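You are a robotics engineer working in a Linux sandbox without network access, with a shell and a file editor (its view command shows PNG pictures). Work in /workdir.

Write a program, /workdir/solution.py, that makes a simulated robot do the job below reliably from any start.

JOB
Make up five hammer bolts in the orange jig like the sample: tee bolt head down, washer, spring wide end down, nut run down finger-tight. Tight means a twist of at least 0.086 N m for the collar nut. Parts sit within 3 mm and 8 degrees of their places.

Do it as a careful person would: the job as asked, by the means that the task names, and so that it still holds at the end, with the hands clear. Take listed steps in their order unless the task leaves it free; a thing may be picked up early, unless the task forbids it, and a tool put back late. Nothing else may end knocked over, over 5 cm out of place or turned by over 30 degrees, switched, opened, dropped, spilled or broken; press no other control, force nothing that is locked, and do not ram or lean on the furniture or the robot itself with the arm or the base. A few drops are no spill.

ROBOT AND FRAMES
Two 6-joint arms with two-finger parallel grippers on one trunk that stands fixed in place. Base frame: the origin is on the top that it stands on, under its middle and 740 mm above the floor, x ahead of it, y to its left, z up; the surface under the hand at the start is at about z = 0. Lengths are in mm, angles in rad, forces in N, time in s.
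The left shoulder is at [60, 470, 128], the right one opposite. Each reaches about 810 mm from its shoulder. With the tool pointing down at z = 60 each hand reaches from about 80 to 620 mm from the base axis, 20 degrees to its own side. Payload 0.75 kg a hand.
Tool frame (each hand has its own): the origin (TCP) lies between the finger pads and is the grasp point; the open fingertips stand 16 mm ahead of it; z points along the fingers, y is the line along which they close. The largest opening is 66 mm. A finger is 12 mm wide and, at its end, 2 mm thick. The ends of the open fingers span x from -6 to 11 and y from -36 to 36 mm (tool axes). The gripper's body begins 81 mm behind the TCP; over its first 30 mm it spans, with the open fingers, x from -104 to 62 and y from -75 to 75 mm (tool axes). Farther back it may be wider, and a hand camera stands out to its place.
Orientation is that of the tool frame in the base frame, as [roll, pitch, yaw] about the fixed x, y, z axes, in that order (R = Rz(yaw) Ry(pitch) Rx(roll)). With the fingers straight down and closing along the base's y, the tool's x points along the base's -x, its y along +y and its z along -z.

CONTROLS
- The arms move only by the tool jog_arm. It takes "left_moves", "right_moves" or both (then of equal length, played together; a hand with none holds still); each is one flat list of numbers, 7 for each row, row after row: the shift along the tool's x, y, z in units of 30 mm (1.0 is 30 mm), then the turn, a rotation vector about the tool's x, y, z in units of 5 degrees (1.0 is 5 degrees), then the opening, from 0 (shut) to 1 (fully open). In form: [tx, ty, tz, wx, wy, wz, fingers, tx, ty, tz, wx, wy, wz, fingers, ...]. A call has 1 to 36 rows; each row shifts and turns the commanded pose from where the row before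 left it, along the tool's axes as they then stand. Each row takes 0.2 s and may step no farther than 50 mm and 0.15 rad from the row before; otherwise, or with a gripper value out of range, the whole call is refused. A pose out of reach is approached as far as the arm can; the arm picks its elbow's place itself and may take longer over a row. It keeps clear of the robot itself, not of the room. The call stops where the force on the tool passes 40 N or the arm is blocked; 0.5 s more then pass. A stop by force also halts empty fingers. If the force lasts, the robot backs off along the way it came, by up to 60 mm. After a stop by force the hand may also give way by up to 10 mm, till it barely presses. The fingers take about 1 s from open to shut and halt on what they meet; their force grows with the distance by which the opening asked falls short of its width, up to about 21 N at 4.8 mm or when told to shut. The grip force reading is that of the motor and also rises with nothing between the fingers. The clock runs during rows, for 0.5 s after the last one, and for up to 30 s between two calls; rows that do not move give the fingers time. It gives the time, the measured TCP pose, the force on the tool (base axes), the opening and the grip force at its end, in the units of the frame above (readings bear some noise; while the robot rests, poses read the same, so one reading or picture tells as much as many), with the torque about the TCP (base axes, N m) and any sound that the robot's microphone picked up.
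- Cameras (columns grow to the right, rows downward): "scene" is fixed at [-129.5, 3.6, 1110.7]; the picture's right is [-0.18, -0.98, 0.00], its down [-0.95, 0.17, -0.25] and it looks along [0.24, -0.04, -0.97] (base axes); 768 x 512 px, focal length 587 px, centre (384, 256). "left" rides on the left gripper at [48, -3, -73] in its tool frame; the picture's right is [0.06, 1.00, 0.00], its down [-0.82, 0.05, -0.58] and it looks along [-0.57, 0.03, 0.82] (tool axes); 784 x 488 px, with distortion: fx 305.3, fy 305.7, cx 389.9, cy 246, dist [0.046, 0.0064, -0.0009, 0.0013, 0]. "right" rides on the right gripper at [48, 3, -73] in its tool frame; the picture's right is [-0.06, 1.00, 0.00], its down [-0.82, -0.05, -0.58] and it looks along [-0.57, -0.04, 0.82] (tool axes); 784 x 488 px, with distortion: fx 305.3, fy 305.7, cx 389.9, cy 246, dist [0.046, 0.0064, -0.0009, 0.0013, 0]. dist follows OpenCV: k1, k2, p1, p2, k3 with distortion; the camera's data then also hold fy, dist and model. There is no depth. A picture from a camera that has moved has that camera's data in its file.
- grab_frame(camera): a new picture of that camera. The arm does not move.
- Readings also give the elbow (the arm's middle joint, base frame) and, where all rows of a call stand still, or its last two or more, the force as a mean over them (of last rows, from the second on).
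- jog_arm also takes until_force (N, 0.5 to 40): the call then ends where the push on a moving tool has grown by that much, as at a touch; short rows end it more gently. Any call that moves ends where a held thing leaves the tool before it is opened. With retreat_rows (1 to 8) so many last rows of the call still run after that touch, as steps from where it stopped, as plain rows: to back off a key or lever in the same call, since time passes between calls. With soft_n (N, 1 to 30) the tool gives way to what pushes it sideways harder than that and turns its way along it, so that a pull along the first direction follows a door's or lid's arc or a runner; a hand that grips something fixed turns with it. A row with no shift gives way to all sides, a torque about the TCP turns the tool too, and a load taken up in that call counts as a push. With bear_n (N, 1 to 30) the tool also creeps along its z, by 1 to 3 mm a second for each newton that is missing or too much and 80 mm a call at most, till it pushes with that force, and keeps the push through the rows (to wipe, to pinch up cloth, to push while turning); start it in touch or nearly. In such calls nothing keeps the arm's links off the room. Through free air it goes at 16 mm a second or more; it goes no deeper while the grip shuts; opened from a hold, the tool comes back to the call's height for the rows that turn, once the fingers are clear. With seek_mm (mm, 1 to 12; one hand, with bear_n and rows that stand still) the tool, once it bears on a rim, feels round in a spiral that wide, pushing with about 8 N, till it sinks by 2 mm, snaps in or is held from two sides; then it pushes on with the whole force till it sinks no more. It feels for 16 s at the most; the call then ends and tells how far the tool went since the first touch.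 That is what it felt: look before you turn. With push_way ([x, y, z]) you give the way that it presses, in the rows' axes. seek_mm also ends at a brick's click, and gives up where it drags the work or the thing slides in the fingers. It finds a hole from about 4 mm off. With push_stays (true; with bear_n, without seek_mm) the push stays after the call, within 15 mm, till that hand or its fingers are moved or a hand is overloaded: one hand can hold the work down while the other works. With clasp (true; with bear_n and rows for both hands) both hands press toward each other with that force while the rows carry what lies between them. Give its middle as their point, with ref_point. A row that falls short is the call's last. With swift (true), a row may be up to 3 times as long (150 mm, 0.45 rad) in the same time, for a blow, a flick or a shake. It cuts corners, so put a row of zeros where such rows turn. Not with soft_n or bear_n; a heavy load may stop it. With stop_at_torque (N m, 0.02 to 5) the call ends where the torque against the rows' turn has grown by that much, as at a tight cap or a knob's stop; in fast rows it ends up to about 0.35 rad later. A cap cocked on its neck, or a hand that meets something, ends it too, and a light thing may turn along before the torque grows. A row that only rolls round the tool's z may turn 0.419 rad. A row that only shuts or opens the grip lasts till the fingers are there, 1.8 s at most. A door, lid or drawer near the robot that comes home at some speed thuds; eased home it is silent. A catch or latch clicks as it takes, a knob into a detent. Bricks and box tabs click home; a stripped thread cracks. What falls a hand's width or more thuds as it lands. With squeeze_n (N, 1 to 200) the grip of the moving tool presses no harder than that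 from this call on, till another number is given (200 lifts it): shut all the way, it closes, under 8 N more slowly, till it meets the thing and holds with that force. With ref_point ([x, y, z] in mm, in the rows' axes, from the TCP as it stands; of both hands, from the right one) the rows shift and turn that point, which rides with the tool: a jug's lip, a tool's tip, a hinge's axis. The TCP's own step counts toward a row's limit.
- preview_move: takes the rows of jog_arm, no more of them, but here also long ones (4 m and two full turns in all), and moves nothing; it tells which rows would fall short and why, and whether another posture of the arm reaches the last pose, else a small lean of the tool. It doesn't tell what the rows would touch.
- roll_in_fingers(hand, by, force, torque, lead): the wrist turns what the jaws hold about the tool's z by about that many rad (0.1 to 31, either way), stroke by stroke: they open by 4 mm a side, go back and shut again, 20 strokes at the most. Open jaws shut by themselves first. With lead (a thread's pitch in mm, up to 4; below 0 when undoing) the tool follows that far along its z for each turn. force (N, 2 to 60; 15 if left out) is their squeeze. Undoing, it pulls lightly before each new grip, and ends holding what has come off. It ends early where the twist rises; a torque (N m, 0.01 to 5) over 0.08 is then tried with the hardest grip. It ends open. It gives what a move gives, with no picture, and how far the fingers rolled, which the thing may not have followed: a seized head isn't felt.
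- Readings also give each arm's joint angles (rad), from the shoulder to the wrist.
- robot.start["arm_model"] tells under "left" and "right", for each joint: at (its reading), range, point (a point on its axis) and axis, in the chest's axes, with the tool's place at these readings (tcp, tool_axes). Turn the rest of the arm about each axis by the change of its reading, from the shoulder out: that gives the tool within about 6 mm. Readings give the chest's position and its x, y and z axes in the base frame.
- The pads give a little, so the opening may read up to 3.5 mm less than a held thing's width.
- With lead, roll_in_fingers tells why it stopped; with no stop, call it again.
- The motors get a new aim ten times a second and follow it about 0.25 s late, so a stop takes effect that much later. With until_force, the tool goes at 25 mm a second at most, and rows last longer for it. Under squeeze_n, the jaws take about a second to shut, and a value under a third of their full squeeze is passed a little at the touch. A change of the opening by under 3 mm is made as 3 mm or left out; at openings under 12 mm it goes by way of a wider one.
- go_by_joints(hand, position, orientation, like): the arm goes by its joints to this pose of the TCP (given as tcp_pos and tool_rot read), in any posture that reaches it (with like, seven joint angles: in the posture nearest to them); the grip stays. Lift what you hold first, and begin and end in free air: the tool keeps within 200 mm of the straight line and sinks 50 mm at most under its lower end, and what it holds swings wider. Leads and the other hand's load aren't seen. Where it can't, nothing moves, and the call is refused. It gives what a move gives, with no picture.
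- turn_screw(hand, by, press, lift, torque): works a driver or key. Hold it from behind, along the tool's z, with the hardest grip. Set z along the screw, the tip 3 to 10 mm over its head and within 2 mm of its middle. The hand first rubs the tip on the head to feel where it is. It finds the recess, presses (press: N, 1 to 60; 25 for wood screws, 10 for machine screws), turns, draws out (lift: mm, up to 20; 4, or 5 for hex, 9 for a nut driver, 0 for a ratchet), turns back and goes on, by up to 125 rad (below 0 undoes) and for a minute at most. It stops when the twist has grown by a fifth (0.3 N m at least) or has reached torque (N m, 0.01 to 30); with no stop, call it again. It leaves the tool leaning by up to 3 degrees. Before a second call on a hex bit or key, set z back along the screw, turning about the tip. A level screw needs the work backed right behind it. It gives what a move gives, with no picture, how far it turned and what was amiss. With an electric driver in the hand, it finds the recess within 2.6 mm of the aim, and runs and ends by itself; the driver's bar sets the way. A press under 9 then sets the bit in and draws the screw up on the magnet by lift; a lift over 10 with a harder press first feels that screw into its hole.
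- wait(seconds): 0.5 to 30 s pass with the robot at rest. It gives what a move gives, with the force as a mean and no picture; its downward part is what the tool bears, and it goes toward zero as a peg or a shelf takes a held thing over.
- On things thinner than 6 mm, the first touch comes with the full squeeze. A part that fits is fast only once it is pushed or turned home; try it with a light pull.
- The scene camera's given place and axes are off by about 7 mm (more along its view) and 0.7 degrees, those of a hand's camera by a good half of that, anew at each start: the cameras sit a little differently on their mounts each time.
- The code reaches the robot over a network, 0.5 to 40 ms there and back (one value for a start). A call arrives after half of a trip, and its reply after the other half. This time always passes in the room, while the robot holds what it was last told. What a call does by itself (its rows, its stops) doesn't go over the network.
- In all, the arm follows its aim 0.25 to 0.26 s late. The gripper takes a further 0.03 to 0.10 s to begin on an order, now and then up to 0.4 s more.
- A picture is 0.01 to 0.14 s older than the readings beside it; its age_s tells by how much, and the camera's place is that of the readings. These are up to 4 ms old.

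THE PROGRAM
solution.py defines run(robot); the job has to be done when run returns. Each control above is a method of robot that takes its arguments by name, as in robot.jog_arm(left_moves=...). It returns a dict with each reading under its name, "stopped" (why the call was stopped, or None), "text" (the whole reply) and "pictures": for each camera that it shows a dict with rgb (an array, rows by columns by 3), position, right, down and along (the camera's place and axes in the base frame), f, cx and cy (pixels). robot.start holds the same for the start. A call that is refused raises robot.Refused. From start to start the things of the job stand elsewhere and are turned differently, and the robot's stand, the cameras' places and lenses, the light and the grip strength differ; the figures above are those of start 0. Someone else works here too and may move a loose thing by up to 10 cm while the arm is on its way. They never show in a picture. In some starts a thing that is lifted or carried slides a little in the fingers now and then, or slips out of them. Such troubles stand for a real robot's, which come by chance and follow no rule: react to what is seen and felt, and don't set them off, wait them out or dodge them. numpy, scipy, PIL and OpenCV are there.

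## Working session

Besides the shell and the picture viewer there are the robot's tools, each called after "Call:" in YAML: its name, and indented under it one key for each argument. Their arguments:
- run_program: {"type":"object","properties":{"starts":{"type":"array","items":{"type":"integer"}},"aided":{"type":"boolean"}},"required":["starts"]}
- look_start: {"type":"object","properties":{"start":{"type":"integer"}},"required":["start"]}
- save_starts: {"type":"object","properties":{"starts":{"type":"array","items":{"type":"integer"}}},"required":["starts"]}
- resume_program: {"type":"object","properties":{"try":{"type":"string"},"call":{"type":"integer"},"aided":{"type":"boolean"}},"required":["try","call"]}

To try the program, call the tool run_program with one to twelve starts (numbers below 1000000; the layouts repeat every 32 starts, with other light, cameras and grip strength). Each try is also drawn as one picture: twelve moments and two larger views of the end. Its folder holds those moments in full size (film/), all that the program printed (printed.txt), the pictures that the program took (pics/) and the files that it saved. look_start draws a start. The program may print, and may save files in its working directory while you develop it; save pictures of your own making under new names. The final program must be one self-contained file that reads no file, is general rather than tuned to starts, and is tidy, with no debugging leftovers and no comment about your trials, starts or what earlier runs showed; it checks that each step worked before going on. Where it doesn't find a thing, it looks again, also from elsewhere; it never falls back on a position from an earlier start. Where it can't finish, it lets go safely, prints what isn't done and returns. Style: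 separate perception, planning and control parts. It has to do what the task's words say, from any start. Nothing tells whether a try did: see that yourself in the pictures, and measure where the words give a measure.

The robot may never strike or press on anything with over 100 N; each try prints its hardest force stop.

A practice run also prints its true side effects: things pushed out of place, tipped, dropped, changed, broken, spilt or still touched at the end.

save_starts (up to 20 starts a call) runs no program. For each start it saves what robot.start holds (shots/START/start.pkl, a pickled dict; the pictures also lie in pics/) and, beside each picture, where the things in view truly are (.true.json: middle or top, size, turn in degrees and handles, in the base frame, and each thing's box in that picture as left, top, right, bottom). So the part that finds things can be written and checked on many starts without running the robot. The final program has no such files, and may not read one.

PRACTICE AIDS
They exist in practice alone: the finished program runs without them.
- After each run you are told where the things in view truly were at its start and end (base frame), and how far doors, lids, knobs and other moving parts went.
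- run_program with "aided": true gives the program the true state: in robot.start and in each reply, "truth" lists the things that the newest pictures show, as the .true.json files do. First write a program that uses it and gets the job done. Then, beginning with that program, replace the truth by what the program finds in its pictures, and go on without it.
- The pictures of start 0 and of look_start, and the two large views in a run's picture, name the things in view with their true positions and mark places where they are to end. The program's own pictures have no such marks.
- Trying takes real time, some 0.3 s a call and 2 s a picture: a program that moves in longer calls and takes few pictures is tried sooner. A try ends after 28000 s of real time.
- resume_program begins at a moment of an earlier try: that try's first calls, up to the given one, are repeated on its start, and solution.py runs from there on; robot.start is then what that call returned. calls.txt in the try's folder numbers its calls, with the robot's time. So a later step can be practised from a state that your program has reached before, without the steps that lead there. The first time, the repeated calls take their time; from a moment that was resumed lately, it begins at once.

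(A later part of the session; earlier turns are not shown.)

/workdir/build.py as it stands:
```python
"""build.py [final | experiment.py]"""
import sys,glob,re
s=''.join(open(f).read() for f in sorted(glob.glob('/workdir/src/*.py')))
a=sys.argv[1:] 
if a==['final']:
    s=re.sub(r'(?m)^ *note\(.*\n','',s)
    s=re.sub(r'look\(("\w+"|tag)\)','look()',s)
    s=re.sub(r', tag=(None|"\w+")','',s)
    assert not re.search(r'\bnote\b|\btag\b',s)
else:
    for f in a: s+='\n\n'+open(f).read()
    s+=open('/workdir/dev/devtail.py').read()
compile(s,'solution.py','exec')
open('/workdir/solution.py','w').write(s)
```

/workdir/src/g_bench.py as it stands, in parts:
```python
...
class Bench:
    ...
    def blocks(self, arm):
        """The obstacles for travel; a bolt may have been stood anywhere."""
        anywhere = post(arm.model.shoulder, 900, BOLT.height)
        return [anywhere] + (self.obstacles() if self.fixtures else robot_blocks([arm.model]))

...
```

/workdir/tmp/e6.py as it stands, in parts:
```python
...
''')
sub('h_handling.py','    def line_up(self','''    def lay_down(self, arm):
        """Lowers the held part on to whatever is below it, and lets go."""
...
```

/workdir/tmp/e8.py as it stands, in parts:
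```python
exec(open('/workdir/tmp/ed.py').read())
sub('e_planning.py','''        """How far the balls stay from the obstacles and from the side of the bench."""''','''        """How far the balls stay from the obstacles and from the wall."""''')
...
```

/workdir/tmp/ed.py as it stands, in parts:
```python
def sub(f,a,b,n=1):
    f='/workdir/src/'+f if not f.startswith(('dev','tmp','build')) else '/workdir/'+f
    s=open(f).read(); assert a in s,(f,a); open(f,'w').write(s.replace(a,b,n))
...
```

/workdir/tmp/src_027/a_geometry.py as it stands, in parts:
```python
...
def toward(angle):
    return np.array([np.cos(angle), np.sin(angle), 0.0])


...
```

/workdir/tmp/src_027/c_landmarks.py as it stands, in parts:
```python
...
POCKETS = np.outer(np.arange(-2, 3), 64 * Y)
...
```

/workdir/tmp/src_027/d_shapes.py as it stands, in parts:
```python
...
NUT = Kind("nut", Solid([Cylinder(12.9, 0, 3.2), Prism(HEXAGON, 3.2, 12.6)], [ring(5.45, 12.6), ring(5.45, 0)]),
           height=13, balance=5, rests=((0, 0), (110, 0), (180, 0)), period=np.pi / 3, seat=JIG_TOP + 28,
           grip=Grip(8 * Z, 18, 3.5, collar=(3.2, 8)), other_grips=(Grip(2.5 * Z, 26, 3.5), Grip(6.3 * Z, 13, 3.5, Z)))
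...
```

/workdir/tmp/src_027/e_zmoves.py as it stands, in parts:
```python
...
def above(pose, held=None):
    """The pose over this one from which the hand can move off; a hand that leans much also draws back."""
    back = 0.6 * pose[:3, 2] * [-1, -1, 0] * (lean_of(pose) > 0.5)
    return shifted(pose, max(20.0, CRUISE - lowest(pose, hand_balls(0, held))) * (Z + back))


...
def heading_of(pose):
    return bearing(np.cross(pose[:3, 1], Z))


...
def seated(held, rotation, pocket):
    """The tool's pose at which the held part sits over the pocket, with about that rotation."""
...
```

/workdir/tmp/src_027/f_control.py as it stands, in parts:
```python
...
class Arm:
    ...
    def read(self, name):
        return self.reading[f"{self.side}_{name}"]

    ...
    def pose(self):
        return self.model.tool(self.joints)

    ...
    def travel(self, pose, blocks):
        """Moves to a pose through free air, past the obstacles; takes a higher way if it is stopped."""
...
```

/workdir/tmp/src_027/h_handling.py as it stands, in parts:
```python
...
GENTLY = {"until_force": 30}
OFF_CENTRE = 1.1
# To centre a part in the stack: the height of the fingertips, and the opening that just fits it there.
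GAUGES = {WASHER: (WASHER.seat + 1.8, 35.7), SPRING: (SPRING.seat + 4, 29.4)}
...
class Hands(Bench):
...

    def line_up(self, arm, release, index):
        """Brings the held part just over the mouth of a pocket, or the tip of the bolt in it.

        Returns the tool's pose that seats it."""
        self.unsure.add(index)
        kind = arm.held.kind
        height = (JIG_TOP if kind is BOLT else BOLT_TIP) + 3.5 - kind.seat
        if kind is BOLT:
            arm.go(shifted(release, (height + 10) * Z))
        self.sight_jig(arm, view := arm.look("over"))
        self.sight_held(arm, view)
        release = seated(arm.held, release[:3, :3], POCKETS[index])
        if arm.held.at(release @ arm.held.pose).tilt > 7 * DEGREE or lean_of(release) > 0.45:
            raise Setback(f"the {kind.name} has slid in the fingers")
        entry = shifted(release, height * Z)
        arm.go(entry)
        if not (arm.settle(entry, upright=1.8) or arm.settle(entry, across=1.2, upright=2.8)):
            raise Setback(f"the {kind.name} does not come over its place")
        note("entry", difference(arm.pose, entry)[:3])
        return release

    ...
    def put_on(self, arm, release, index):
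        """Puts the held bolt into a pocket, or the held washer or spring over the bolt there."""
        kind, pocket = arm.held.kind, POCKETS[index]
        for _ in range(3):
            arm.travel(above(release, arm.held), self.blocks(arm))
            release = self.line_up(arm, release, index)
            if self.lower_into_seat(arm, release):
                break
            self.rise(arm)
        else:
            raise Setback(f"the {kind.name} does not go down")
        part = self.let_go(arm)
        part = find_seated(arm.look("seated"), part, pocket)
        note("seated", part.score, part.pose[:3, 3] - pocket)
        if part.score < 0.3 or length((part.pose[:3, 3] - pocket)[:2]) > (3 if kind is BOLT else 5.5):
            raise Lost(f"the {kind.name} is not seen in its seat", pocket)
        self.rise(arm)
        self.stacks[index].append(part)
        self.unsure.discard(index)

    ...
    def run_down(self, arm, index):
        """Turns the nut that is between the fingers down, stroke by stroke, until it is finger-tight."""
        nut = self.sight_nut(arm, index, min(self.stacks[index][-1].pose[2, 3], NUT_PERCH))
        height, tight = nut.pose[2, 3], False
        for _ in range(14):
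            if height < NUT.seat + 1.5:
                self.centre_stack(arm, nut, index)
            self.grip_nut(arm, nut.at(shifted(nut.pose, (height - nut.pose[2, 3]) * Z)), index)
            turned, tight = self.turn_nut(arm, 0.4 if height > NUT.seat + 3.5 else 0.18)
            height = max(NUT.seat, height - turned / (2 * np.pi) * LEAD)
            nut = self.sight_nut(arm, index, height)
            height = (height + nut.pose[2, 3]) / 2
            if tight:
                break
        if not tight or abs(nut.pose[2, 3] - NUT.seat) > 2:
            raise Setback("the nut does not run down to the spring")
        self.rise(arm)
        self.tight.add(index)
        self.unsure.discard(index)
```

```bash
cd /workdir && cat src/g_bench.py
```

```text
# =============================================================================
# Control: getting to know the bench
# =============================================================================

# Views of the jig: distance along it, range, heading and, to calibrate, the leans along and across it.
CALIBRATION_VIEWS = ((90, 260, -0.35, 0, 0), (110, 210, 0.35, 0, 0), (90, 240, 0, -0.45, 0),
                     (110, 210, -0.3, 0, -0.3), (100, 220, 0, 0, 0.35), (120, 200, -1.1, 0, 0),
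                     (120, 220, -2.0, -0.2, 0), (100, 210, -2.9, 0, 0), (150, 300, -1.2, -0.6, 0),
                     (40, 190, 0, 0, 0))
SEARCH_VIEWS = ((70, 340, 0), (30, 360, 0), (0, 380, -0.3), (90, 380, 0.3), (40, 340, -0.6))
# Views of one half of the bench: the place in the base frame, and the lean.
SURVEY_VIEWS = ((-20, 240, 0.3), (90, 240, 0.15), (200, 240, 0), (310, 240, 0), (420, 240, 0), (530, 240, -0.15),
                (530, 440, -0.15), (420, 440, 0), (310, 440, 0), (230, 440, 0))
SURVEY_HEADINGS = (0.0, -0.35, 0.35, 0.0, -0.9)


class Bench:
    """Both arms and what is known of the things round them."""

    def __init__(self, robot):
        self.robot = robot
        self.arms = [Arm(robot, "left"), Arm(robot, "right")]
        self.fixtures = None
        self.loose = []
        self.stacks = [[] for _ in POCKETS]
        self.tight = set()
        self.unsure = set()
        self.stale = True
        self.missed, self.lost_at = False, None
        self.leads, self.studied = [], []
        self.felt = []
        self.surveys = 0
        self.active = self.arms[0]

    @property
    def stacked(self):
        return sum(self.stacks, [])

    def surroundings(self):
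        return robot_blocks([arm.model for arm in self.arms]) + [NEXT_WORKPLACE]

    def obstacles(self, without=None):
        """All that stands on the bench, but for one part and the pegs or rails round it."""
        parts = [part for part in self.loose + self.stacked if part is not without]
        racks = [np.r_[rack[:-1], RACK_PLATE] if without and outside(rack, without.middle) < 30 * without.tumbled
                 else rack for rack in self.fixtures.racks]
        return (self.surroundings() + racks + self.fixtures.stands + [JIG] + self.felt
                + [obstacle for part in parts for obstacle in blocks_of(part)])

    def lacking(self, kind):
        """How many more parts of this kind are needed than are known to lie about."""
        needed = sum(len(stack) <= KINDS.index(kind) for stack in self.stacks)
        return needed - sum(part.kind is kind and part.credible for part in self.loose)

    def blocks(self, arm):
        """The obstacles for travel; a bolt may have been stood anywhere."""
        anywhere = post(arm.model.shoulder, 900, BOLT.height)
        return [anywhere] + (self.obstacles() if self.fixtures else robot_blocks([arm.model]))

    def space(self, arm):
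        return Space(arm.model, self.blocks(arm))

    def nearest_arms(self, place):
        return sorted(self.arms, key=lambda arm: length(arm.model.shoulder - place))

    def park(self, arm):
        arm.travel(arm.model.base @ frame([290, arm.outward * 440, 210], upright(0)), self.blocks(arm))

    def use(self, arm):
        """Gives the bench to this arm."""
        if self.active is not arm:
            self.park(self.active)
        self.active = arm

    def view_of(self, arm, target, distance, rotation, slant=9 * DEGREE, tag=None):
        """A picture of the target, or None if the camera can't be taken there."""
        pose = self.space(arm).viewpoint(target, distance, rotation, slant)
        if pose is None:
            return None
        self.use(arm)
        arm.opening = FULL_OPENING
        try:
            arm.travel(pose, self.blocks(arm))
        except Setback:
            return None
        return arm.look(tag)

    def sight_jig(self, arm, view):
        """Improves the arm's calibration by the jig in this picture."""
        doubt = arm.model.doubt(view.joints, np.clip(view.eye, -JIG_HALF[1], JIG_HALF[1]) * Y)
        empty = [pocket for pocket, stack in zip(POCKETS, self.stacks) if not stack]
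        found = fit_jig(view, empty, 2.5 * doubt * view.focal[0] / view.eye[2] + 6)
        if found:
            arm.model.add(view.joints, *found)
            arm.place(view)
        return bool(found)

    def sight_fingers(self, arm, view):
        """Improves the camera's seat on the hand by the fingers in this picture."""
        found = fit_fingers(view, arm.model.given_seat, arm.gap)
        if found:
            arm.model.add(None, *found)
            view.free = past_fingers(view, arm.model.seat, arm.gap)
            arm.place(view)
        return bool(found)

    def find_jig(self, arm, guesses):
        """Looks at the guesses (poses in the base frame), from several sides, until it has the whole jig in sight."""
        for guess in guesses:
            for along, distance, heading in SEARCH_VIEWS:
                arm.model.anchor(guess)
                view = self.view_of(arm, arm.outward * along * Y, distance, upright(arm.outward * heading))
                if view is None or not self.sight_fingers(arm, view):
                    continue
                patch = orange_patch(view.seen_from(inverse(arm.model.base) @ view.pose))
                if patch is None:
                    break
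                guess, seen_length = patch
                arm.model.anchor(guess)
                if seen_length > 1.7 * JIG_HALF[1] and self.sight_fingers(arm, view) and self.sight_jig(arm, view):
                    return
        raise Setback("the jig was not found")

    def calibrate(self):
        for arm in self.arms:
            self.park(arm)
        patch = orange_patch(View(self.robot.grab_frame(camera="scene")["pictures"]["scene"]))
        guesses = ([patch[0]] if patch else []) + [frame([x, 0, 0]) for x in (300, 200, 400, 250, 350)]
        for arm in self.arms:
            self.use(arm)
            self.find_jig(arm, guesses)
            guesses.insert(0, inverse(arm.model.base))
            sightings, fits = 0, []
            for along, distance, heading, lean_along, lean_across in CALIBRATION_VIEWS:
                rotation = turn([arm.outward * lean_along, lean_across, 0]) @ upright(arm.outward * heading)
                if view := self.view_of(arm, arm.outward * along * Y, distance, rotation):
                    sightings += self.sight_jig(arm, view)
                    fits += filter(None, [fit_fingers(view, arm.model.given_seat, arm.gap)])
            if sightings < 5 or not fits:
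                raise Setback(f"the {arm.side} camera sees too little of the jig and the fingers")
            arm.model.reseat(fits)

    def sweep(self, arm, heading):
        """Pictures that cover the arm's half of the bench."""
        base = arm.model.base
        for x, y, lean in SURVEY_VIEWS:
            rotation = base[:3, :3] @ turn(lean * Y) @ upright(heading)
            if view := self.view_of(arm, carry(base, [x, arm.outward * y, 0]), 330, rotation):
                yield view

    def may_hold_parts(self, place):
        """Whether a loose part can lie at this place of the bench."""
        x, y, _ = carry(inverse(self.arms[0].model.base), place)
        return (-70 < x < 660 and abs(y) < 560 and not self.fixtures.holds_sample(place)
                and all(outside(obstacle, place) > 0 for obstacle in self.surroundings())
                and all(length((place - pocket)[:2]) > 20 for pocket, stack in zip(POCKETS, self.stacks) if stack))

    def survey(self):
        """Looks over the whole bench for the loose parts, each time from other sides.

        Metal that no part explains is kept as a lead."""
        heading = SURVEY_HEADINGS[self.surveys % len(SURVEY_HEADINGS)]
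        arms = sorted(self.arms, key=lambda arm: arm is not self.active)
        views = [view for arm in arms for view in self.sweep(arm, arm.outward * heading)]
        if not (self.fixtures and self.fixtures.stands):
            self.fixtures = find_fixtures(views)
        views = [blanked(view, self.stacked) for view in views]
        tumbled = [part for part in self.loose if part.tumbled]
        self.loose = tumbled + find_parts(views, self.fixtures, self.may_hold_parts, known=tumbled)
        views = [blanked(view, [part for part in self.loose if part.credible]) for view in views]
        found = heaps(views, carry(self.active.model.base, 295 * X), (365, 560), 4)
        self.leads = [(place, density) for place, density in found if self.may_hold_parts(place)]
        note("SURVEY", *[f"{p.kind.name[0]}{p.score:.2f}" + ("" if p.upright else f"/{p.tilt / DEGREE:.0f}") for p in self.loose])
        note("LEADS", *[f"{p[0]:.0f},{p[1]:.0f}:{d:.2f}" for p, d in self.leads])
        self.surveys += 1
        self.stale = False

    def views_round(self, place):
        """Close pictures of a place from up to four sides."""
        views = []
        for arm in self.nearest_arms(place):
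            for heading in bearing(place - arm.model.shoulder) + np.array([1.5, 0, -1.5, -2.7, 2.7, -0.8, 0.8]):
                if len(views) < 4 and (view := self.view_of(arm, place, 195, upright(heading), 24 * DEGREE, tag="study")):
                    views.append(view)
            if len(views) >= 3:
                break
        return views

    def times_studied(self, place):
        return sum(length((place - other)[:2]) < 25 for other in self.studied)

    def study(self, place):
        """Looks closely for a lacking part that lies near a place, in whatever way. Returns it, or None."""
        place = place * [1, 1, 0] + 12 * Z
        enough = FAINT if self.times_studied(place) else DISCERNIBLE
        self.studied.append(place)
        self.loose = [part for part in self.loose if length((part.middle - place)[:2]) > 24]
        others = self.stacked + [part for part in self.loose if part.credible]
        views = [blanked(view, others) for view in self.views_round(place)]
        lumps = heaps(views, place, (80, 80), 2) if len(views) > 1 else []
        found = [(density - length(spot - place) / 200, tuple(spot))
                 for spot, density in lumps if self.may_hold_parts(spot)]
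        kinds = [kind for kind in KINDS if self.lacking(kind) > 0] or KINDS
        for _, spot in sorted(found, reverse=True)[:2]:
            parts = [find_tumbled(views, kind, np.array(spot), self.fixtures) for kind in kinds]
            note("STUDY", place, len(views), np.array(spot), *[f"{p.kind.name[0]}{p.score:.2f}/{p.tilt / DEGREE:.0f}" for p in parts])
            part = max(parts, key=lambda part: part.score)
            if part.score > enough:
                note("studied", part.kind.name, part.middle, part.floor)
                self.loose = [other for other in self.loose if length(other.middle - part.middle) > 12] + [part]
                return part
        note("STUDY", place, len(views), "nothing")
        return None

    def search(self, kind):
        """Looks closely at the parts of this kind that can't be taken, and at the best leads, for one that can."""
        def promise(lead):
            near = 0 if self.lost_at is None else min(0.25, length(lead[0] - self.lost_at) / 800)
            return lead[1] - near - 0.15 * self.times_studied(lead[0])

        places = [part.middle for part in self.loose if part.kind is kind and part.credible]
        places += [place for place, _ in sorted(self.leads, key=promise, reverse=True)[:3]]
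        self.leads = []
        if not any(part and part.kind is kind for part in map(self.study, places)):
            raise Lost(f"no {kind.name} is in sight and in reach")

    def inspect(self, index):
        """Looks at what a pocket holds."""
        pocket = POCKETS[index]
        arm = self.nearest_arms(pocket)[0]
        view = self.view_of(arm, pocket + 45 * Z, 180, upright(-0.2 * arm.outward), 47 * DEGREE, tag="stack")
        if view is None:
            raise Setback("a pocket can't be looked at")
        self.sight_jig(arm, view)
        stack = read_stack(view, pocket)
        note("STACK", index, len(self.stacks[index]), len(stack))
        self.stale |= len(stack) < len(self.stacks[index])
        if len(stack) < len(KINDS) or stack[-1].pose[2, 3] > NUT.seat + 2:
            self.tight.discard(index)
        self.stacks[index] = stack
        self.unsure.discard(index)
```

```bash
cd /workdir && cat src/e_planning.py src/e_zmoves.py
```

```text
# =============================================================================
# Planning: reach, clearance and paths
# =============================================================================

FULL_OPENING = 66.0
FINGERTIP = 16.0
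WRIST_BEHIND = 200.0
WRIST_REACH = 598.0
EASY_REACH = 586.0
ELBOW_OUTWARD = 36.0
HAND_OUTWARD = 105.0
FAR = 60.0
ALL_ROUND = np.arange(12) * np.pi / 6
TRAVEL_HEIGHTS = (0, 95, 120, 150, 185, 230, 280)


def upright(heading):
    """The tool's rotation with the fingers down and the camera looking toward the heading."""
    return turn(heading * Z) @ POINTING_DOWN


def elbow_room(chain, joints):
    """How much farther the elbow may swing out; a wall stands beside the robot's left foot."""
    return abs(chain.shoulder[1]) + ELBOW_OUTWARD - chain.elbow(joints)[1]


def joints_at(model, pose, reach=EASY_REACH):
    """The joint angles for a world pose in the elbow-up posture, or None."""
    chain = model.chain
    wrist = carry(inverse(model.base) @ pose, -WRIST_BEHIND * Z) - chain.shoulder
    if not 130 < length(wrist) < reach:
        return None
    waist, fold = bearing(wrist), 2 * np.arccos(length(wrist) / (WRIST_REACH + 10))
    shoulder, elbow = np.arctan2(length(wrist[:2]), wrist[2]) - fold / 2 - 0.2, fold + 0.2
    roll = wrapped(bearing(-pose[:3, 0] @ model.base[:3, :3]) - waist)
    sense = np.sign(chain.axes[0, 2])
    seed = np.array([sense * waist, shoulder, elbow, 0, np.pi - shoulder - elbow, -sense * roll])
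    joints = model.joints_for(pose, seed)
    if joints is None:
        return None
    joints[5] = wrapped(joints[5])
    easy = reach == EASY_REACH
    inside = (abs(joints - chain.limits.mean(1)) < np.ptp(chain.limits, axis=1) / 2 - (0.1 if easy else 0)).all()
    tucked = elbow_room(chain, joints) > (0 if easy else -12)
    return joints if inside and tucked and abs(joints[3]) < 1.3 and joints[4] > 0.25 else None


def joint_path(model, start, pose, pace):
    """Joint angles, row by row, that swing the tool round the shoulder to the pose, or None."""
    goal = joints_at(model, pose, WRIST_REACH)
    if goal is None:
        return None
    ends = np.array([model.tool(start)[:3, 3], pose[:3, 3]]) - model.shoulder
    radii, angles = length(ends[:, :2]), np.unwrap(np.arctan2(ends[:, 1], ends[:, 0]))
    way = length([np.diff(radii)[0], radii.max() * np.diff(angles)[0], np.diff(ends[:, 2])[0]])
    twist = abs(goal - start)[[0, 3, 5]].sum() + abs((goal - start)[[1, 2, 4]].sum())
    count = int(np.ceil(1.3 * max(way / pace, twist / 0.11, 0.1)))
    path = []
    for share in np.arange(1, count + 1) / count:
        share -= 0.3 * np.sin(2 * np.pi * share) / (2 * np.pi)
        mix = np.array([1 - share, share])
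        seed = mix @ [start, goal]
        position = model.shoulder + mix @ radii * toward(mix @ angles) + mix @ ends[:, 2] * Z
        joints = model.joints_for(frame(position, model.tool(seed)[:3, :3]), seed)
        path.append(seed if joints is None else joints)
    return path


def finger_balls(opening):
    rows = []
    for up, thick in ((0, 3), (8, 6), (18, 10), (30, 15), (42, 20), (55, 28), (70, 42)):
        across = np.linspace(-6 - 0.15 * up, 9 + 0.22 * up, 3)
        rows += [[x, side * (opening / 2 + y), FINGERTIP - up, up / 14]
                 for x in across for y in (0, thick) for side in (-1, 1)]
    return np.array(rows)


def body_balls():
    rail = itertools.product((-27, 0, 27), np.linspace(-69, 69, 7), (-87, -102), [9])
    bracket = itertools.product((-96, -74, -52), (-20, 0, 20), (-96, -135), [12])
    camera = itertools.product((38, 56), (-7, 7), [-70], [11])
    wrist = itertools.product([0], [0], (-135, -170, -205), [42])
    return np.array([*rail, *bracket, *camera, *wrist])


def hand_balls(opening, held=None):
    """Balls (x, y, z, radius) in the tool frame that outline the hand and what it holds."""
    balls = [finger_balls(opening), body_balls()]
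    if held is not None:
        corners = carry(held.pose, held.kind.shape.corners[::2])
        balls.append(np.c_[corners, np.zeros(len(corners))])
    return np.vstack(balls)


def robot_blocks(models):
    """The camera mast and the arms' feet."""
    mast = np.mean([model.base[:3, 3] for model in models], axis=0)
    blocks = [post(mast, 55, 80), post(mast - 10 * X, 36, 1000)]
    for model in models:
        blocks += [post(model.shoulder, 108, 20), post(model.shoulder, 68, 85), post(model.shoulder, 48, 200),
                   post(model.shoulder - 130 * X, 70, 75)]
    return blocks


class Space:
    """The free space among a set of obstacles, for one arm."""

    def __init__(self, model, blocks):
        self.model, self.blocks = model, np.array(blocks)

    def clearance(self, pose, balls):
        """How far the balls stay from the obstacles and from the wall."""
        points = carry(pose, balls[:, :3])
        extents = points @ FACES.T
        near = self.blocks[(extents.min(0) - self.blocks).max(1) < FAR]
        apart = (extents[:, None] - near).max(2).min(1, initial=FAR)
        sideways = carry(inverse(self.model.base), points)[:, 1] - abs(self.model.chain.shoulder[1])
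        return (np.minimum(apart, HAND_OUTWARD - sideways) - balls[:, 3]).min()

    def around(self, pose):
        """The space without the low things that the fingertips are right over at this pose."""
        tip = carry(pose, FINGERTIP * Z)
        return Space(self.model, [low for low in self.blocks if low[-1] > JIG_TOP or outside(low, tip) > 0])

    def admits(self, pose, balls, margin):
        above_table = (carry(pose, balls[:, :3])[:, 2] - balls[:, 3]).min()
        return min(above_table, self.clearance(pose, balls)) >= margin and joints_at(self.model, pose) is not None

    def raised(self, pose, height):
        """The pose at that height, moved toward or from the shoulder until the arm can take it."""
        outward = unit((pose[:3, 3] - self.model.shoulder) * [1, 1, 0])
        for shift in sorted(range(-120, 161, 20), key=abs):
            moved = shifted(pose, shift * outward + max(0.0, height - pose[2, 3]) * Z)
            if joints_at(self.model, moved) is not None:
                return moved
        return None

    def roomier(self, pose, balls):
        """A place on the table beside the pose over which the hand, turned as it is, is farthest from tall things."""
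        def room(place):
            high = shifted(place, 140 * Z)
            return -FAR if joints_at(self.model, high) is None else self.clearance(high, balls)

        return max((shifted(pose, 80 * toward(way) - pose[2, 3] * Z) for way in ALL_ROUND), key=room)

    def detours(self, begin, goal, balls):
        """Lists of places to pass over on the way to the goal, the shortest ways first."""
        midway = bearing(begin[:3, 3] + goal[:3, 3] - 2 * self.model.shoulder)
        ahead = midway + np.clip(bearing(self.model.base[:3, 0]) - midway, -0.7, 0.7)
        middles = [[]] + [[frame(self.model.shoulder * [1, 1, 0] + radius * toward(way), upright(way))]
                          for radius, way in ((330, midway), (330, ahead), (270, ahead))]
        yield from middles
        out, into = [self.roomier(begin, balls)], [self.roomier(goal, balls)]
        for middle in middles:
            yield from (out + middle, middle + into, out + middle + into)

    def route(self, start, goal, balls, pace, heights):
        """The joint path to the goal at the first of the heights that is clear, or None."""
        begin = self.model.tool(start)
        margin = min(12.0, self.clearance(begin, balls) - 1.5, self.clearance(goal, balls) - 1.5)
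        for detour in self.detours(begin, goal, balls):
            for height in heights:
                stops = [self.raised(stop, height) for stop in [begin, *detour, goal] if stop[2, 3] < height - 5]
                path = self.through(start, stops + [goal], pace)
                if path and all(self.passes(joints, balls, margin) for joints in path):
                    return path
        return None

    def through(self, start, stops, pace):
        path = [start]
        for stop in stops:
            leg = None if stop is None else joint_path(self.model, path[-1], stop, pace)
            if leg is None:
                return None
            path += leg + leg[-1:]
        return path[1:-1]

    def passes(self, joints, balls, margin):
        tucked = elbow_room(self.model.chain, joints) > -15
        return tucked and self.clearance(self.model.tool(joints), balls) >= margin

    def viewpoint(self, target, distance, rotation, slant):
        """A tool pose, leaning if it must, that sees the target so far off the tool's axis, or None."""
        across = np.cross(unit((target - self.model.shoulder) * [1, 1, 0]), Z)
        aim = self.model.seat[:3, 3] + distance * turn(-slant * Y) @ Z
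        for lean in (0, 0.12, -0.12, 0.25, -0.25, 0.38, -0.38, 0.5, -0.5, 0.62, 0.75):
            leaned = turn(lean * across) @ rotation
            pose = frame(target - leaned @ aim, leaned)
            if self.admits(pose, hand_balls(FULL_OPENING), 12):
                return pose
        return None


# =============================================================================
# Planning: how to take a part and how to set it down
# =============================================================================

PAD_MIDDLE = 2.0
BOLT_TIP = BOLT.seat + BOLT.height
CRUISE = BOLT_TIP + 12
ON_ITS_SIDE = 95 * DEGREE
FINGERTIPS = finger_balls(0)[:12]
AMPLE, BARE = (7.0, 2.0), (0.0,)
LEANS = np.array([0, 8, -8, 16, -16, 25, -25, 35, -35, 45, -45, 55, -55]) * DEGREE


@dataclass
class Move:
    """A part, the grip on it, and the tool's poses when it takes it and when it lets it go.

    With touch, the fingertips go down on to what the part lies on."""

    part: Part
    grip: Grip
    touch: bool
    grasp: np.ndarray
    release: np.ndarray = None

    @property
    def opening(self):
        return min(FULL_OPENING, self.grip.width + self.part.slack)

    @property
    def poise(self):
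        """The pose in which the open hand is still free."""
        return shifted(self.grasp, 2 * self.touch * Z)

    @property
    def held(self):
        """The part in the tool frame."""
        return self.part.at(inverse(self.grasp) @ self.part.pose)

    def adapted(self, part):
        """The same move for the part as it has been seen since, or None if that differs too much."""
        old, shift = self.part, part.middle - self.part.middle
        axis, period = (2, 2 * np.pi) if old.lying else (0, old.kind.period if old.kind in (BOLT, NUT) else 1e-9)
        swing = wrapped(bearing(part.pose[:3, axis]) - bearing(old.pose[:3, axis]), period)
        if part.kind is not old.kind or abs(part.tilt - old.tilt) > 0.3 or length(shift) > 7 or abs(swing) > 0.55:
            return None
        return replace(self, part=part, grasp=frame(part.middle, turn(swing * Z)) @ shifted(self.grasp, -old.middle))


def lean_of(pose):
    return np.arccos(np.clip(-pose[2, 2], -1, 1))


def lowest(pose, balls):
    return (carry(pose, balls[:, :3])[:, 2] - balls[:, 3]).min()


def above(pose, held=None):
    """The pose over this one from which the hand can move off; a hand that leans much also draws back."""
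    back = 0.6 * pose[:3, 2] * [-1, -1, 0] * (lean_of(pose) > 0.5)
    return shifted(pose, max(20.0, CRUISE - lowest(pose, hand_balls(0, held))) * (Z + back))


def leaning(heading, lean):
    return turn(heading * Z) @ turn(lean * Y) @ POINTING_DOWN


def heading_of(pose):
    return bearing(np.cross(pose[:3, 1], Z))


def grip_headings(part, grip):
    """The headings of the hand that suit a grip; with costs."""
    if grip.line is not None:
        line = part.pose[:3, :3] @ grip.line
        return [(0, bearing(line) + spin) for spin in (-np.pi / 2, np.pi / 2) if abs(line[2]) < 0.35]
    if part.lying:
        return [(0, bearing(part.pose[:3, 2]) + spin) for spin in (0, np.pi)]
    usual = ALL_ROUND[::2] if part.kind is NUT else ALL_ROUND
    spins = [(0, spin) for spin in usual] + [(8, spin) for spin in ALL_ROUND + np.pi / 12]
    return [(cost, bearing(part.pose[:3, 0]) + spin) for cost, spin in spins]


def grasps(part, fixtures):
    """The moves that put the pads well on the part with the fingertips clear of the ground; with costs.

    A tumbled part may also be taken with the pads' edge. In a rack it is better to keep the fingertips
    over the rails, if they still reach the part."""
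    grips = [part.kind.grip] if part.upright else part.kind.other_grips
    for (rank, grip), aside in itertools.product(enumerate(grips), (0, -4, 4) if part.tumbled else [0]):
        point = carry(part.pose, grip.point)
        pad = [aside + (part.kind is not NUT) * PAD_MIDDLE, 0, FINGERTIP - grip.bite]
        for (cost, heading), lean in itertools.product(grip_headings(part, grip), LEANS):
            rotation = leaning(heading, lean)
            pose = frame(point - rotation @ pad, rotation)
            tips, ground = lowest(pose, FINGERTIPS), fixtures.ground(point)
            if part.tumbled and fixtures.near_rack(point, 12):
                reachable = RACK_TOP - tips < grip.bite - 1
                ground, cost = (RACK_TOP, cost) if reachable else (ground, cost + 80)
            grasp = shifted(pose, max(0.0, ground + grip.collar[0] + 0.4 - tips) * Z)
            yield cost + 15 * rank + 12 * abs(aside), Move(part, grip, tips < ground + 2 and not grip.collar[0], grasp)


def standing_lean(held):
    """The tool's lean at which the held part stands upright."""
    return np.arctan2(held.pose[0, 2], -held.pose[2, 2])


def seated(held, rotation, pocket):
    """The tool's pose at which the held part sits over the pocket, with about that rotation."""
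    if held.kind is not NUT:
        axis = rotation @ held.pose[:3, 2]
        rotation = turn(np.cross(axis, Z)) @ rotation
    if held.kind is BOLT:
        rotation = turn(wrapped(np.pi / 2 - bearing(rotation @ held.pose[:3, 0]), np.pi) * Z) @ rotation
    return frame(pocket + held.kind.seat * Z - rotation @ held.pose[:3, 3], rotation)


def onto_pocket(held, pocket):
    """The tool's poses that seat an upright part over the pocket."""
    lean = standing_lean(held)
    if abs(lean) < (0.03 if held.kind is NUT else 0.3):
        for heading in (0, np.pi) if held.kind is BOLT else ALL_ROUND:
            yield 0.0, seated(held, leaning(heading, lean), pocket)


def lowered(held, rotation, spot):
    """The tool's pose that has the held part over the spot and as low as the hand allows."""
    pose = frame(spot - rotation @ held.middle, rotation)
    balls = hand_balls(0)
    low = min(carry(pose @ held.pose, held.kind.shape.corners)[:, 2].min(),
              lowest(pose, FINGERTIPS), lowest(pose, balls[len(FINGERTIPS):]) - 4)
    return shifted(pose, (0.5 - low) * Z)


def rights_from(held):
    """The tilt about the closing line from which the held part surely falls back on its underside."""
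    corners = held.kind.shape.corners
    foot = abs(corners[corners[:, 2] < 1] @ np.cross(held.pose[1, :3], Z)).max()
    return 0.6 * (np.arctan2(foot, held.kind.balance) - 12 * DEGREE)


def onto_table(held, spot, tilt):
    """The tool's poses that set the part down on the spot; with costs.

    The tilt is 0 to stand it up, ON_ITS_SIDE, or None to leave it as it comes. A part that will lie
    should point away from the camera mast, so that a hand can lean over it."""
    standing = standing_lean(held)
    if tilt is None:
        leans = [(80, 0.0)]
    elif abs(held.pose[1, 2]) < 0.3:
        leans = [(0, standing - np.sign(standing) * tilt)]
        leans += [(6, standing - np.sign(standing) * rights_from(held))] * bool(tilt == 0 and abs(standing) > 0.6)
    else:
        leans = []
    for cost, lean in leans:
        pose = lowered(held, leaning(0, lean), 0 * Z)
        fall = Part(held.kind, pose @ held.pose).floor
        if abs(lean) < LEANS.max() + 0.02 and (fall < 8 or tilt is None):
            for release in (frame(spot, turn(heading * Z)) @ pose for heading in ALL_ROUND):
                yield cost + fall / 2 + 12 * (tilt != 0) * (1 - (release @ held.pose)[0, 2]), release


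def strain(model, pose):
    """How awkward a pose is for the arm: leaning, and looking back at the shoulder."""
    twist = wrapped(heading_of(pose) - bearing(pose[:3, 3] - model.shoulder))
    return (lean_of(pose) / (12 * DEGREE)) ** 2 + (twist / (100 * DEGREE)) ** 2


def approachable(space, pose, opening, margin, held):
    """Whether the hand can come down to the pose and go up from it."""
    space, balls, top = space.around(pose), hand_balls(opening), above(pose, held)
    return (lowest(pose, balls[len(FINGERTIPS):]) > 2
            and all(space.clearance(shifted(pose, share * (top - pose)[:3, 3]), balls) >= margin
                    for share in np.linspace(0, 1, 4))
            and joints_at(space.model, top) is not None and joints_at(space.model, pose) is not None)


class MovePlanner:
    """Finds the easiest way for one arm to take a part and set it down; allows(pose) has the last word."""

    def __init__(self, space, takings, allows):
        self.space, self.allows = space, allows
        self.takings = sorted(((effort + strain(space.model, move.grasp), move) for effort, move in takings),
                              key=lambda taking: taking[0])
        self.verdicts = {}

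    def remembered(self, pose, question, answer):
        key = (question, np.round(pose * [50, 50, 50, 0.5]).astype(int).tobytes())
        if key not in self.verdicts:
            self.verdicts[key] = answer()
        return self.verdicts[key]

    def clear(self, move, pose, margin):
        return self.remembered(pose, (move.opening, margin),
                               lambda: approachable(self.space, pose, move.opening, margin, move.held))

    def allowed(self, pose):
        return self.remembered(pose, None, lambda: self.allows(pose))

    def plan(self, releases, margins=AMPLE):
        """The easiest taking that one of releases(held) completes, at the first margin that allows any; or None."""
        for margin in margins:
            least, best = np.inf, None
            for effort, move in self.takings:
                if effort >= least:
                    break
                poses = releases(move.held) if self.clear(move, move.grasp, margin) else []
                options = [(effort + cost + strain(self.space.model, pose), pose) for cost, pose in poses]
                for total, release in sorted(options, key=lambda option: option[0]):
                    if (total < least and self.clear(move, release, max(margin, AMPLE[-1]))
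                            and self.allowed(move.grasp) and self.allowed(release)):
                        least, best = total, replace(move, release=release)
            if best:
                return best
        return None


def free_spots(models, obstacles, near):
    """Free places on the table, first those that lie nearest to both arms and to a place."""
    grid = np.stack(np.meshgrid(np.arange(-240, 150, 20.0), np.arange(-400, 400, 25.0), [0]), -1).reshape(-1, 3)
    room = np.min([outside(obstacle, grid) for obstacle in obstacles], axis=0)
    reach = np.max([length((grid - model.shoulder)[:, :2]) for model in models], axis=0)
    cost = reach + 0.05 * length(grid - near) - np.minimum(room, 75)
    chosen = []
    for spot in grid[np.argsort(cost)][room[np.argsort(cost)] > 45]:
        if all(length(spot - other) > 45 for other in chosen):
            chosen.append(spot)
    return chosen[:10]
```

```bash
cd /workdir && cat > tmp/e40.py <<'EOF'
exec(open('/workdir/tmp/ed.py').read())
sub('h_handling.py','''    def line_up(self, arm, release, index):
        """Brings the held part just over the mouth of a pocket, or the tip of the bolt in it.
''','''    def line_up(self, arm, release, index, ahead=0.0):
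        """Brings the held part just over the mouth of a pocket, or the tip of the bolt in it, or so far ahead of that.
''')
sub('h_handling.py','''release = seated(arm.held, release[:3, :3], POCKETS[index])
        if arm''','''release = seated(arm.held, release[:3, :3], POCKETS[index] + ahead * toward(heading_of(release)))
        if arm''')
sub('h_handling.py','''        for _ in range(3):
            arm.travel(above(release, arm.held), self.blocks(arm))
            release = self.line_up(arm, release, index)''','''        for ahead in AIMS:
            arm.travel(above(release, arm.held), self.blocks(arm))
            release = self.line_up(arm, release, index, ahead)''')
sub('h_handling.py','''OFF_CENTRE = 1.1
''','''AIMS = (0.0, 2.2, -2.2, 0.0)
OFF_CENTRE = 1.1
''')
sub('h_handling.py','''if not tight or abs(nut.pose[2, 3] - NUT.seat) > 2:''','''if not tight or abs(height - NUT.seat) > 1.8:''')
EOF
python3 tmp/e40.py && python3 build.py && cat src/f_control.py
```

```text
# =============================================================================
# Control: one arm
# =============================================================================

OUT_OF_REACH = "out of reach"


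class Setback(Exception):
    """A step did not work out."""


class Lost(Setback):
    """A part is not where it was thought to be; it may be near the place."""

    def __init__(self, message, place=None):
        super().__init__(message)
        self.place = place


class Arm:
    """Moves one arm to poses in the world frame and looks through its camera."""

    ROWS_PER_CALL = 36
    MOST_TRIM = np.array([5, 16, 16, 5, 6, 6]) * 1e-3

    def __init__(self, robot, side):
        self.robot, self.side, self.reading = robot, side, robot.start
        self.outward = 1 if side == "left" else -1
        self.chain = Chain(robot.start["arm_model"][side], robot.start["chest position"])
        self.model = Calibration(self.chain, inverse(self.read_pose) @ View(robot.start["pictures"][side]).given)
        self.command = self.read_pose
        self.opening = self.fingers = self.grip_gap = FULL_OPENING
        self.held = None
        self.gains = None
        self.trim = np.zeros(6)
        self.failed_at = []

    def read(self, name):
        return self.reading[f"{self.side}_{name}"]

    @property
    def read_pose(self):
        return frame(self.read("tcp_pos"), Rotation.from_euler("xyz", self.read("tool_rot")).as_matrix())

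    @property
    def joints(self):
        return self.chain.sharpen(np.array(self.read("joint angles"))[Chain.MOVING], self.read_pose)

    @property
    def pose(self):
        return self.model.tool(self.joints)

    @property
    def wrist(self):
        """The last joint's angle, counted clockwise as seen from the arm."""
        return self.joints[5] * np.sign(self.chain.axes[5] @ self.chain.tool[:3, 2])

    @property
    def gap(self):
        return self.read("gripper_width")

    @property
    def twist(self):
        """The torque against a clockwise roll of the hand, with the wrist's friction."""
        return -np.dot(self.read("torque"), self.read_pose[:3, 2])

    def friction(self, joints):
        """How far the joints sag from their aim at rest, and how far either side of that they stick."""
        reach = length((self.chain.pose(joints)[:3, 3] - self.chain.shoulder)[:2])
        sag = np.array([0.3, 0.046 * reach, 7.0, -0.6, -0.3, 0.0]) * 1e-3
        return sag + self.trim, np.array([2.6, 5 + 0.031 * reach, 7.0, 1.2, 3.1, 3.6]) * 1e-3

    def aim_for(self, joints):
        """The commanded pose that holds the arm at these joint angles."""
        return self.chain.pose(joints - self.friction(joints)[0])

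    def distance(self, pose):
        return length(pose[:3, 3] - self.pose[:3, 3])

    def check_grip(self):
        if self.held and (self.gap < 0.6 * self.grip_gap or "left the tool" in (self.reading["stopped"] or "")):
            name, self.held = self.held.kind.name, None
            raise Lost(f"a {name} slipped out of the fingers", carry(self.pose, FINGERTIP * Z))

    def look(self, tag=None):
        """A picture, placed in the world, with the joints and the tool's pose at that moment."""
        view = View(self.robot.grab_frame(camera=self.side)["pictures"][self.side])
        view.joints = self.joints
        view.free = past_fingers(view, self.model.seat, self.gap)
        if self.gains is None:
            self.gains = np.float32(white_balance(view))
        view.gains = self.gains
        return self.place(view)

    def place(self, view):
        view.tool = self.model.tool(view.joints)
        view.pose = view.tool @ self.model.seat
        return view

    def rows(self, commands):
        """The rows for these commanded poses, none too long; the fingers move first."""
        rows = [np.zeros(6)] if self.opening != self.fingers else []
        for command in commands:
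            step = difference(inverse(self.command) @ command, np.eye(4))
            most = 0.41 if length(step[:5]) < 1e-7 else 0.145
            count = int(max(length(step[:3]) / 48, length(step[3:]) / most)) + 1
            origin = self.command
            for share in np.arange(1, count + 1) / count:
                pose = origin @ nudged(np.eye(4), share * step)
                rows.append(difference(inverse(self.command) @ pose, np.eye(4)))
                self.command = pose
        self.fingers = self.opening
        return rows

    def moves(self, rows):
        """The argument that gives the robot these rows."""
        rows = [[*row[:3] / 30, *row[3:] / (5 * DEGREE), self.opening / FULL_OPENING] for row in rows]
        return {f"{self.side}_moves": np.round(rows, 6).ravel().tolist()}

    def jog(self, commands, **options):
        """Plays commanded poses, one a row. Returns why the arm stopped short, or None."""
        rows = self.rows(commands)
        for first in range(0, len(rows), self.ROWS_PER_CALL):
            try:
                self.reading = self.robot.jog_arm(**self.moves(rows[first:first + self.ROWS_PER_CALL]), **options)
            except self.robot.Refused as refusal:
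                self.lose_command()
                raise Setback(f"a move was refused ({refusal})") from refusal
            if self.reading["stopped"] or OUT_OF_REACH in self.reading["text"]:
                self.lose_command()
                return self.reading["stopped"] or OUT_OF_REACH
        return None

    def lose_command(self):
        """After a stop, the robot's commanded pose is only known roughly."""
        self.command = self.aim_for(self.joints)

    def allows(self, pose):
        """Whether the robot would bring the hand down to the pose, and has not failed there before."""
        if any(length(difference(pose, other) / [8, 8, 8, 0.2, 0.2, 0.2]) < 1 for other in self.failed_at):
            return False
        if length((pose[:3, 3] - self.model.shoulder)[:2]) > 260:
            return True
        start, goal = self.joints, joints_at(self.model, pose)
        poses = [shifted(self.chain.pose(start + share * (goal - start)), (60 + 90 * np.sin(np.pi * share)) * Z)
                 for share in np.arange(1, 7) / 6]
        inward = unit((self.chain.shoulder - poses[-1][:3, 3]) * [1, 1, 0])
        poses += [shifted(self.chain.pose(goal), 4 * inward + height * Z) for height in (25, -3)]
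        rows = [difference(inverse(a) @ b, np.eye(4)) for a, b in zip([self.command] + poses, poses)]
        try:
            short = re.search(r"fall short: row ([\d, ]+)", self.robot.preview_move(**self.moves(rows))["text"])
        except self.robot.Refused:
            return True
        return not short or str(len(rows)) not in re.findall(r"\d+", short[1])

    def restart(self):
        """Tells the robot its commanded pose afresh, in free air; rows alone let it drift."""
        command = self.aim_for(self.joints)
        with contextlib.suppress(self.robot.Refused):
            self.reading = self.robot.go_by_joints(
                hand=self.side, position=command[:3, 3].tolist(), like=np.insert(self.joints, 2, 0).tolist(),
                orientation=Rotation.from_matrix(command[:3, :3]).as_euler("xyz").tolist())
            self.command = command

    def follow(self, path, free=True, **options):
        """Leads the joints along a path, commanding ahead of it by their friction and sag."""
        path = np.array(path)
        ways = np.clip(np.diff(path, axis=0, prepend=[self.joints]) / 7e-4, -1, 1)
        if len(path) > 2:
            ways[-1] = np.clip((path[-1] - path[-3]) / 7e-4, -1, 1)
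        sags, bands = np.swapaxes([self.friction(joints) for joints in path], 0, 1)
        commands = [self.chain.pose(aim) for aim in path - sags + ways * bands]
        commands += [commands[-1], self.aim_for(path[-1])] if free else []
        stop = self.jog(commands, **options)
        self.check_grip()
        if free and not stop:
            learnt = self.trim + 0.3 * np.clip(self.joints - path[-1], -0.01, 0.01)
            self.trim = np.clip(learnt, -self.MOST_TRIM, self.MOST_TRIM)
        return stop

    def go(self, pose, pace=12, **options):
        """Moves the short way to a pose nearby."""
        path = joint_path(self.model, self.joints, pose, pace)
        if path is None:
            raise Setback(f"a pose is beyond the {self.side} arm's reach")
        return self.follow(path, **options)

    def travel(self, pose, blocks):
        """Moves to a pose through free air, past the obstacles; takes a higher way if it is stopped."""
        space, balls = Space(self.model, blocks), hand_balls(max(self.gap, self.opening), self.held)
        for heights in (TRAVEL_HEIGHTS, TRAVEL_HEIGHTS[4:]):
            self.restart()
            path = space.route(self.joints, pose, balls, 20 if self.held else 28, heights)
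            if path is None:
                raise Setback(f"the {self.side} arm finds no clear way")
            stop = self.follow(path)
            if self.distance(pose) < 12:
                return self.restart() if stop else None
        raise Setback(f"the {self.side} arm was stopped on its way")

    def settle(self, pose, across=0.6, upright=1.0, tries=6):
        """Corrects the pose until the tool stands within so many millimetres of it."""
        trim = self.trim
        for _ in range(tries):
            miss = difference(pose, self.pose)
            if length(miss[:2]) < across and abs(miss[2]) < upright and length(miss[3:]) < 0.8 * DEGREE:
                return True
            joints = self.model.joints_for(pose, self.joints)
            if joints is None or self.follow([joints]):
                break
        self.trim = (trim + self.trim) / 2
        return False

    def press(self, pose, depth):
        """Lowers the tool from just over the pose until it bears lightly on what is there."""
        joints = self.model.joints_for(shifted(pose, -depth * Z), self.joints)
        return OUT_OF_REACH if joints is None else self.follow([(joints + self.joints) / 2, joints], free=False)

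    def roll(self, angle, pace=0.4, **options):
        """Turns the hand about its own axis."""
        count = int(np.ceil(abs(angle) / pace))
        shares = np.arange(1, count + 1) / count
        origin, begin = self.command, self.wrist
        stop = self.jog([origin @ frame(rotation=turn(share * angle * Z)) for share in shares], **options)
        if stop:
            self.command = origin @ frame(rotation=turn((self.wrist - begin) * Z))
        return stop

    def wiggle(self):
        """Rolls the hand a little either way."""
        return self.jog([self.command @ frame(rotation=turn(0.07 * side * Z)) for side in (1, 1, -1, -1, 0, 0)])

    def rest(self):
        self.reading = self.robot.wait(seconds=0.5)
        return self

    def set_opening(self, opening):
        self.opening = opening
        self.jog([self.command])
        return self.gap
```

```bash
cd /workdir && cat dev/state.py; cat dev/devtail.py | head -80; rm -rf tmp/src_028; cp -r src tmp/src_028; df -h . | tail -1; du -sh runs
```

```text
def dump_state(b):
    P = lambda p: (p.kind.name, p.pose, p.score, p.imprint and p.imprint.__dict__, p.tumbled)
    return dict(arms=[dict(model={k: v for k, v in a.model.__dict__.items() if k != 'chain'}, trim=a.trim, command=a.command, gains=a.gains, opening=a.opening, held=a.held and P(a.held)) for a in b.arms],
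                fixtures=b.fixtures and (b.fixtures.racks, b.fixtures.stands), loose=[P(p) for p in b.loose], stacks=[[P(p) for p in s] for s in b.stacks],
                active=b.active and b.active.side, more=dict(tight=b.tight, unsure=b.unsure, stale=b.stale, surveys=b.surveys, leads=b.leads, studied=b.studied, felt=b.felt, lost_at=b.lost_at))
def load_state(b, d):
    K = {k.name: k for k in KINDS}; P = lambda p: Part(K[p[0]], p[1], p[2], mk_imprint(p[3]) if len(p) > 3 else None, len(p) > 4 and p[4])
    b.__dict__.update(d.get('more', dict(stale=False)))
    for a, s in zip(b.arms, d['arms']):
        a.model.__dict__.update(s['model']); a.trim, a.command, a.gains, a.opening = s.get('trim', np.zeros(6)), s['command'], s['gains'], s['opening']
        a.fingers = a.opening; a.held = s.get('held') and P(s['held']); a.grip_gap = a.held.kind.grip.width - 2 if a.held else 66
        if a.side == d['active']: b.active = a
    b.fixtures = d['fixtures'] and Fixtures(*d['fixtures']); b.loose = [P(p) for p in d['loose']]; b.stacks = [[P(p) for p in s] for s in d['stacks']]
def mk_imprint(d):
    if not d: return None
    i = Imprint.__new__(Imprint); i.__dict__.update(d); return i


import pickle as _pickle, time as _time, copy as _copy, os as _os
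exec(open('/workdir/dev/state.py').read())
_init = Bench.__init__
def _logged_init(self, robot):
    _init(self, robot); robot.bench = self
Bench.__init__ = _logged_init
class Logged:
    def __init__(s, robot):
        s._r = robot; s.start = robot.start; s.truth = None; s.Refused = robot.Refused; s.log = []; s.notes = []; s.lines = []; s.tag = None
    def __getattr__(s, name):
        def call(**k):
            o = getattr(s._r, name)(**k)
            lean = dict(o); lean['pictures'] = {c: {a: b for a, b in p.items() if a != 'rgb'} for c, p in (o.get('pictures') or {}).items()}
            s.log.append((name, k, lean))
            if 'truth' in o: s.truth = o['truth']
            extra = [l for l in o['text'].split('\n') if 'sound' in l or 'hear' in l]
            if extra or o.get('stopped') and 'stop_at_torque' not in k: note('!!', o.get('stopped'), *extra)
            return o
        return call
    def save(s):
        _pickle.dump((s.start, s.log, s.notes), open('log.pkl', 'wb')); open('notes.txt', 'w').write('\n'.join(s.lines) + '\n')
def note(*a):
    f = lambda x: f'{x:.2f}' if isinstance(x, (float, np.floating)) else str(np.round(x, 1).tolist()).replace(',', '') if isinstance(x, np.ndarray) else str(x)
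    _robot.lines.append(f'{len(_robot.log)} ' + ' '.join(f(x) for x in a if x is not None))
_print = print
def print(*a, **k):
    note('PRINT', *a)
    if not (globals().get('QUIET') and str(a[0]).startswith('Setback')): _print(*a, **k)
_look = Arm.look
def _logged_look(self, tag=None):
    v = _look(self)
    self.robot.notes.append(dict(call=len(self.robot.log), side=self.side, pose=v.pose, tool=v.tool, joints=v.joints, gap=self.gap, tag=tag or self.robot.tag, state=_copy.deepcopy(dump_state(self.robot.bench)), truth=self.robot.truth))
    return v
Arm.look = _logged_look
_run = run
def run(robot):
    global _robot
    _robot = r = Logged(robot); t = _time.process_time(); w = _time.time()
    try: _run(r)
    except Exception:
        import traceback; print('CRASH', traceback.format_exc()[-700:])
    finally:
        print('calls', len(r.log), 'cpu', round(_time.process_time() - t), 'wall', round(_time.time() - w)); r.save()
/dev/vda        252G   13G   69G  16% /
11G	runs
```

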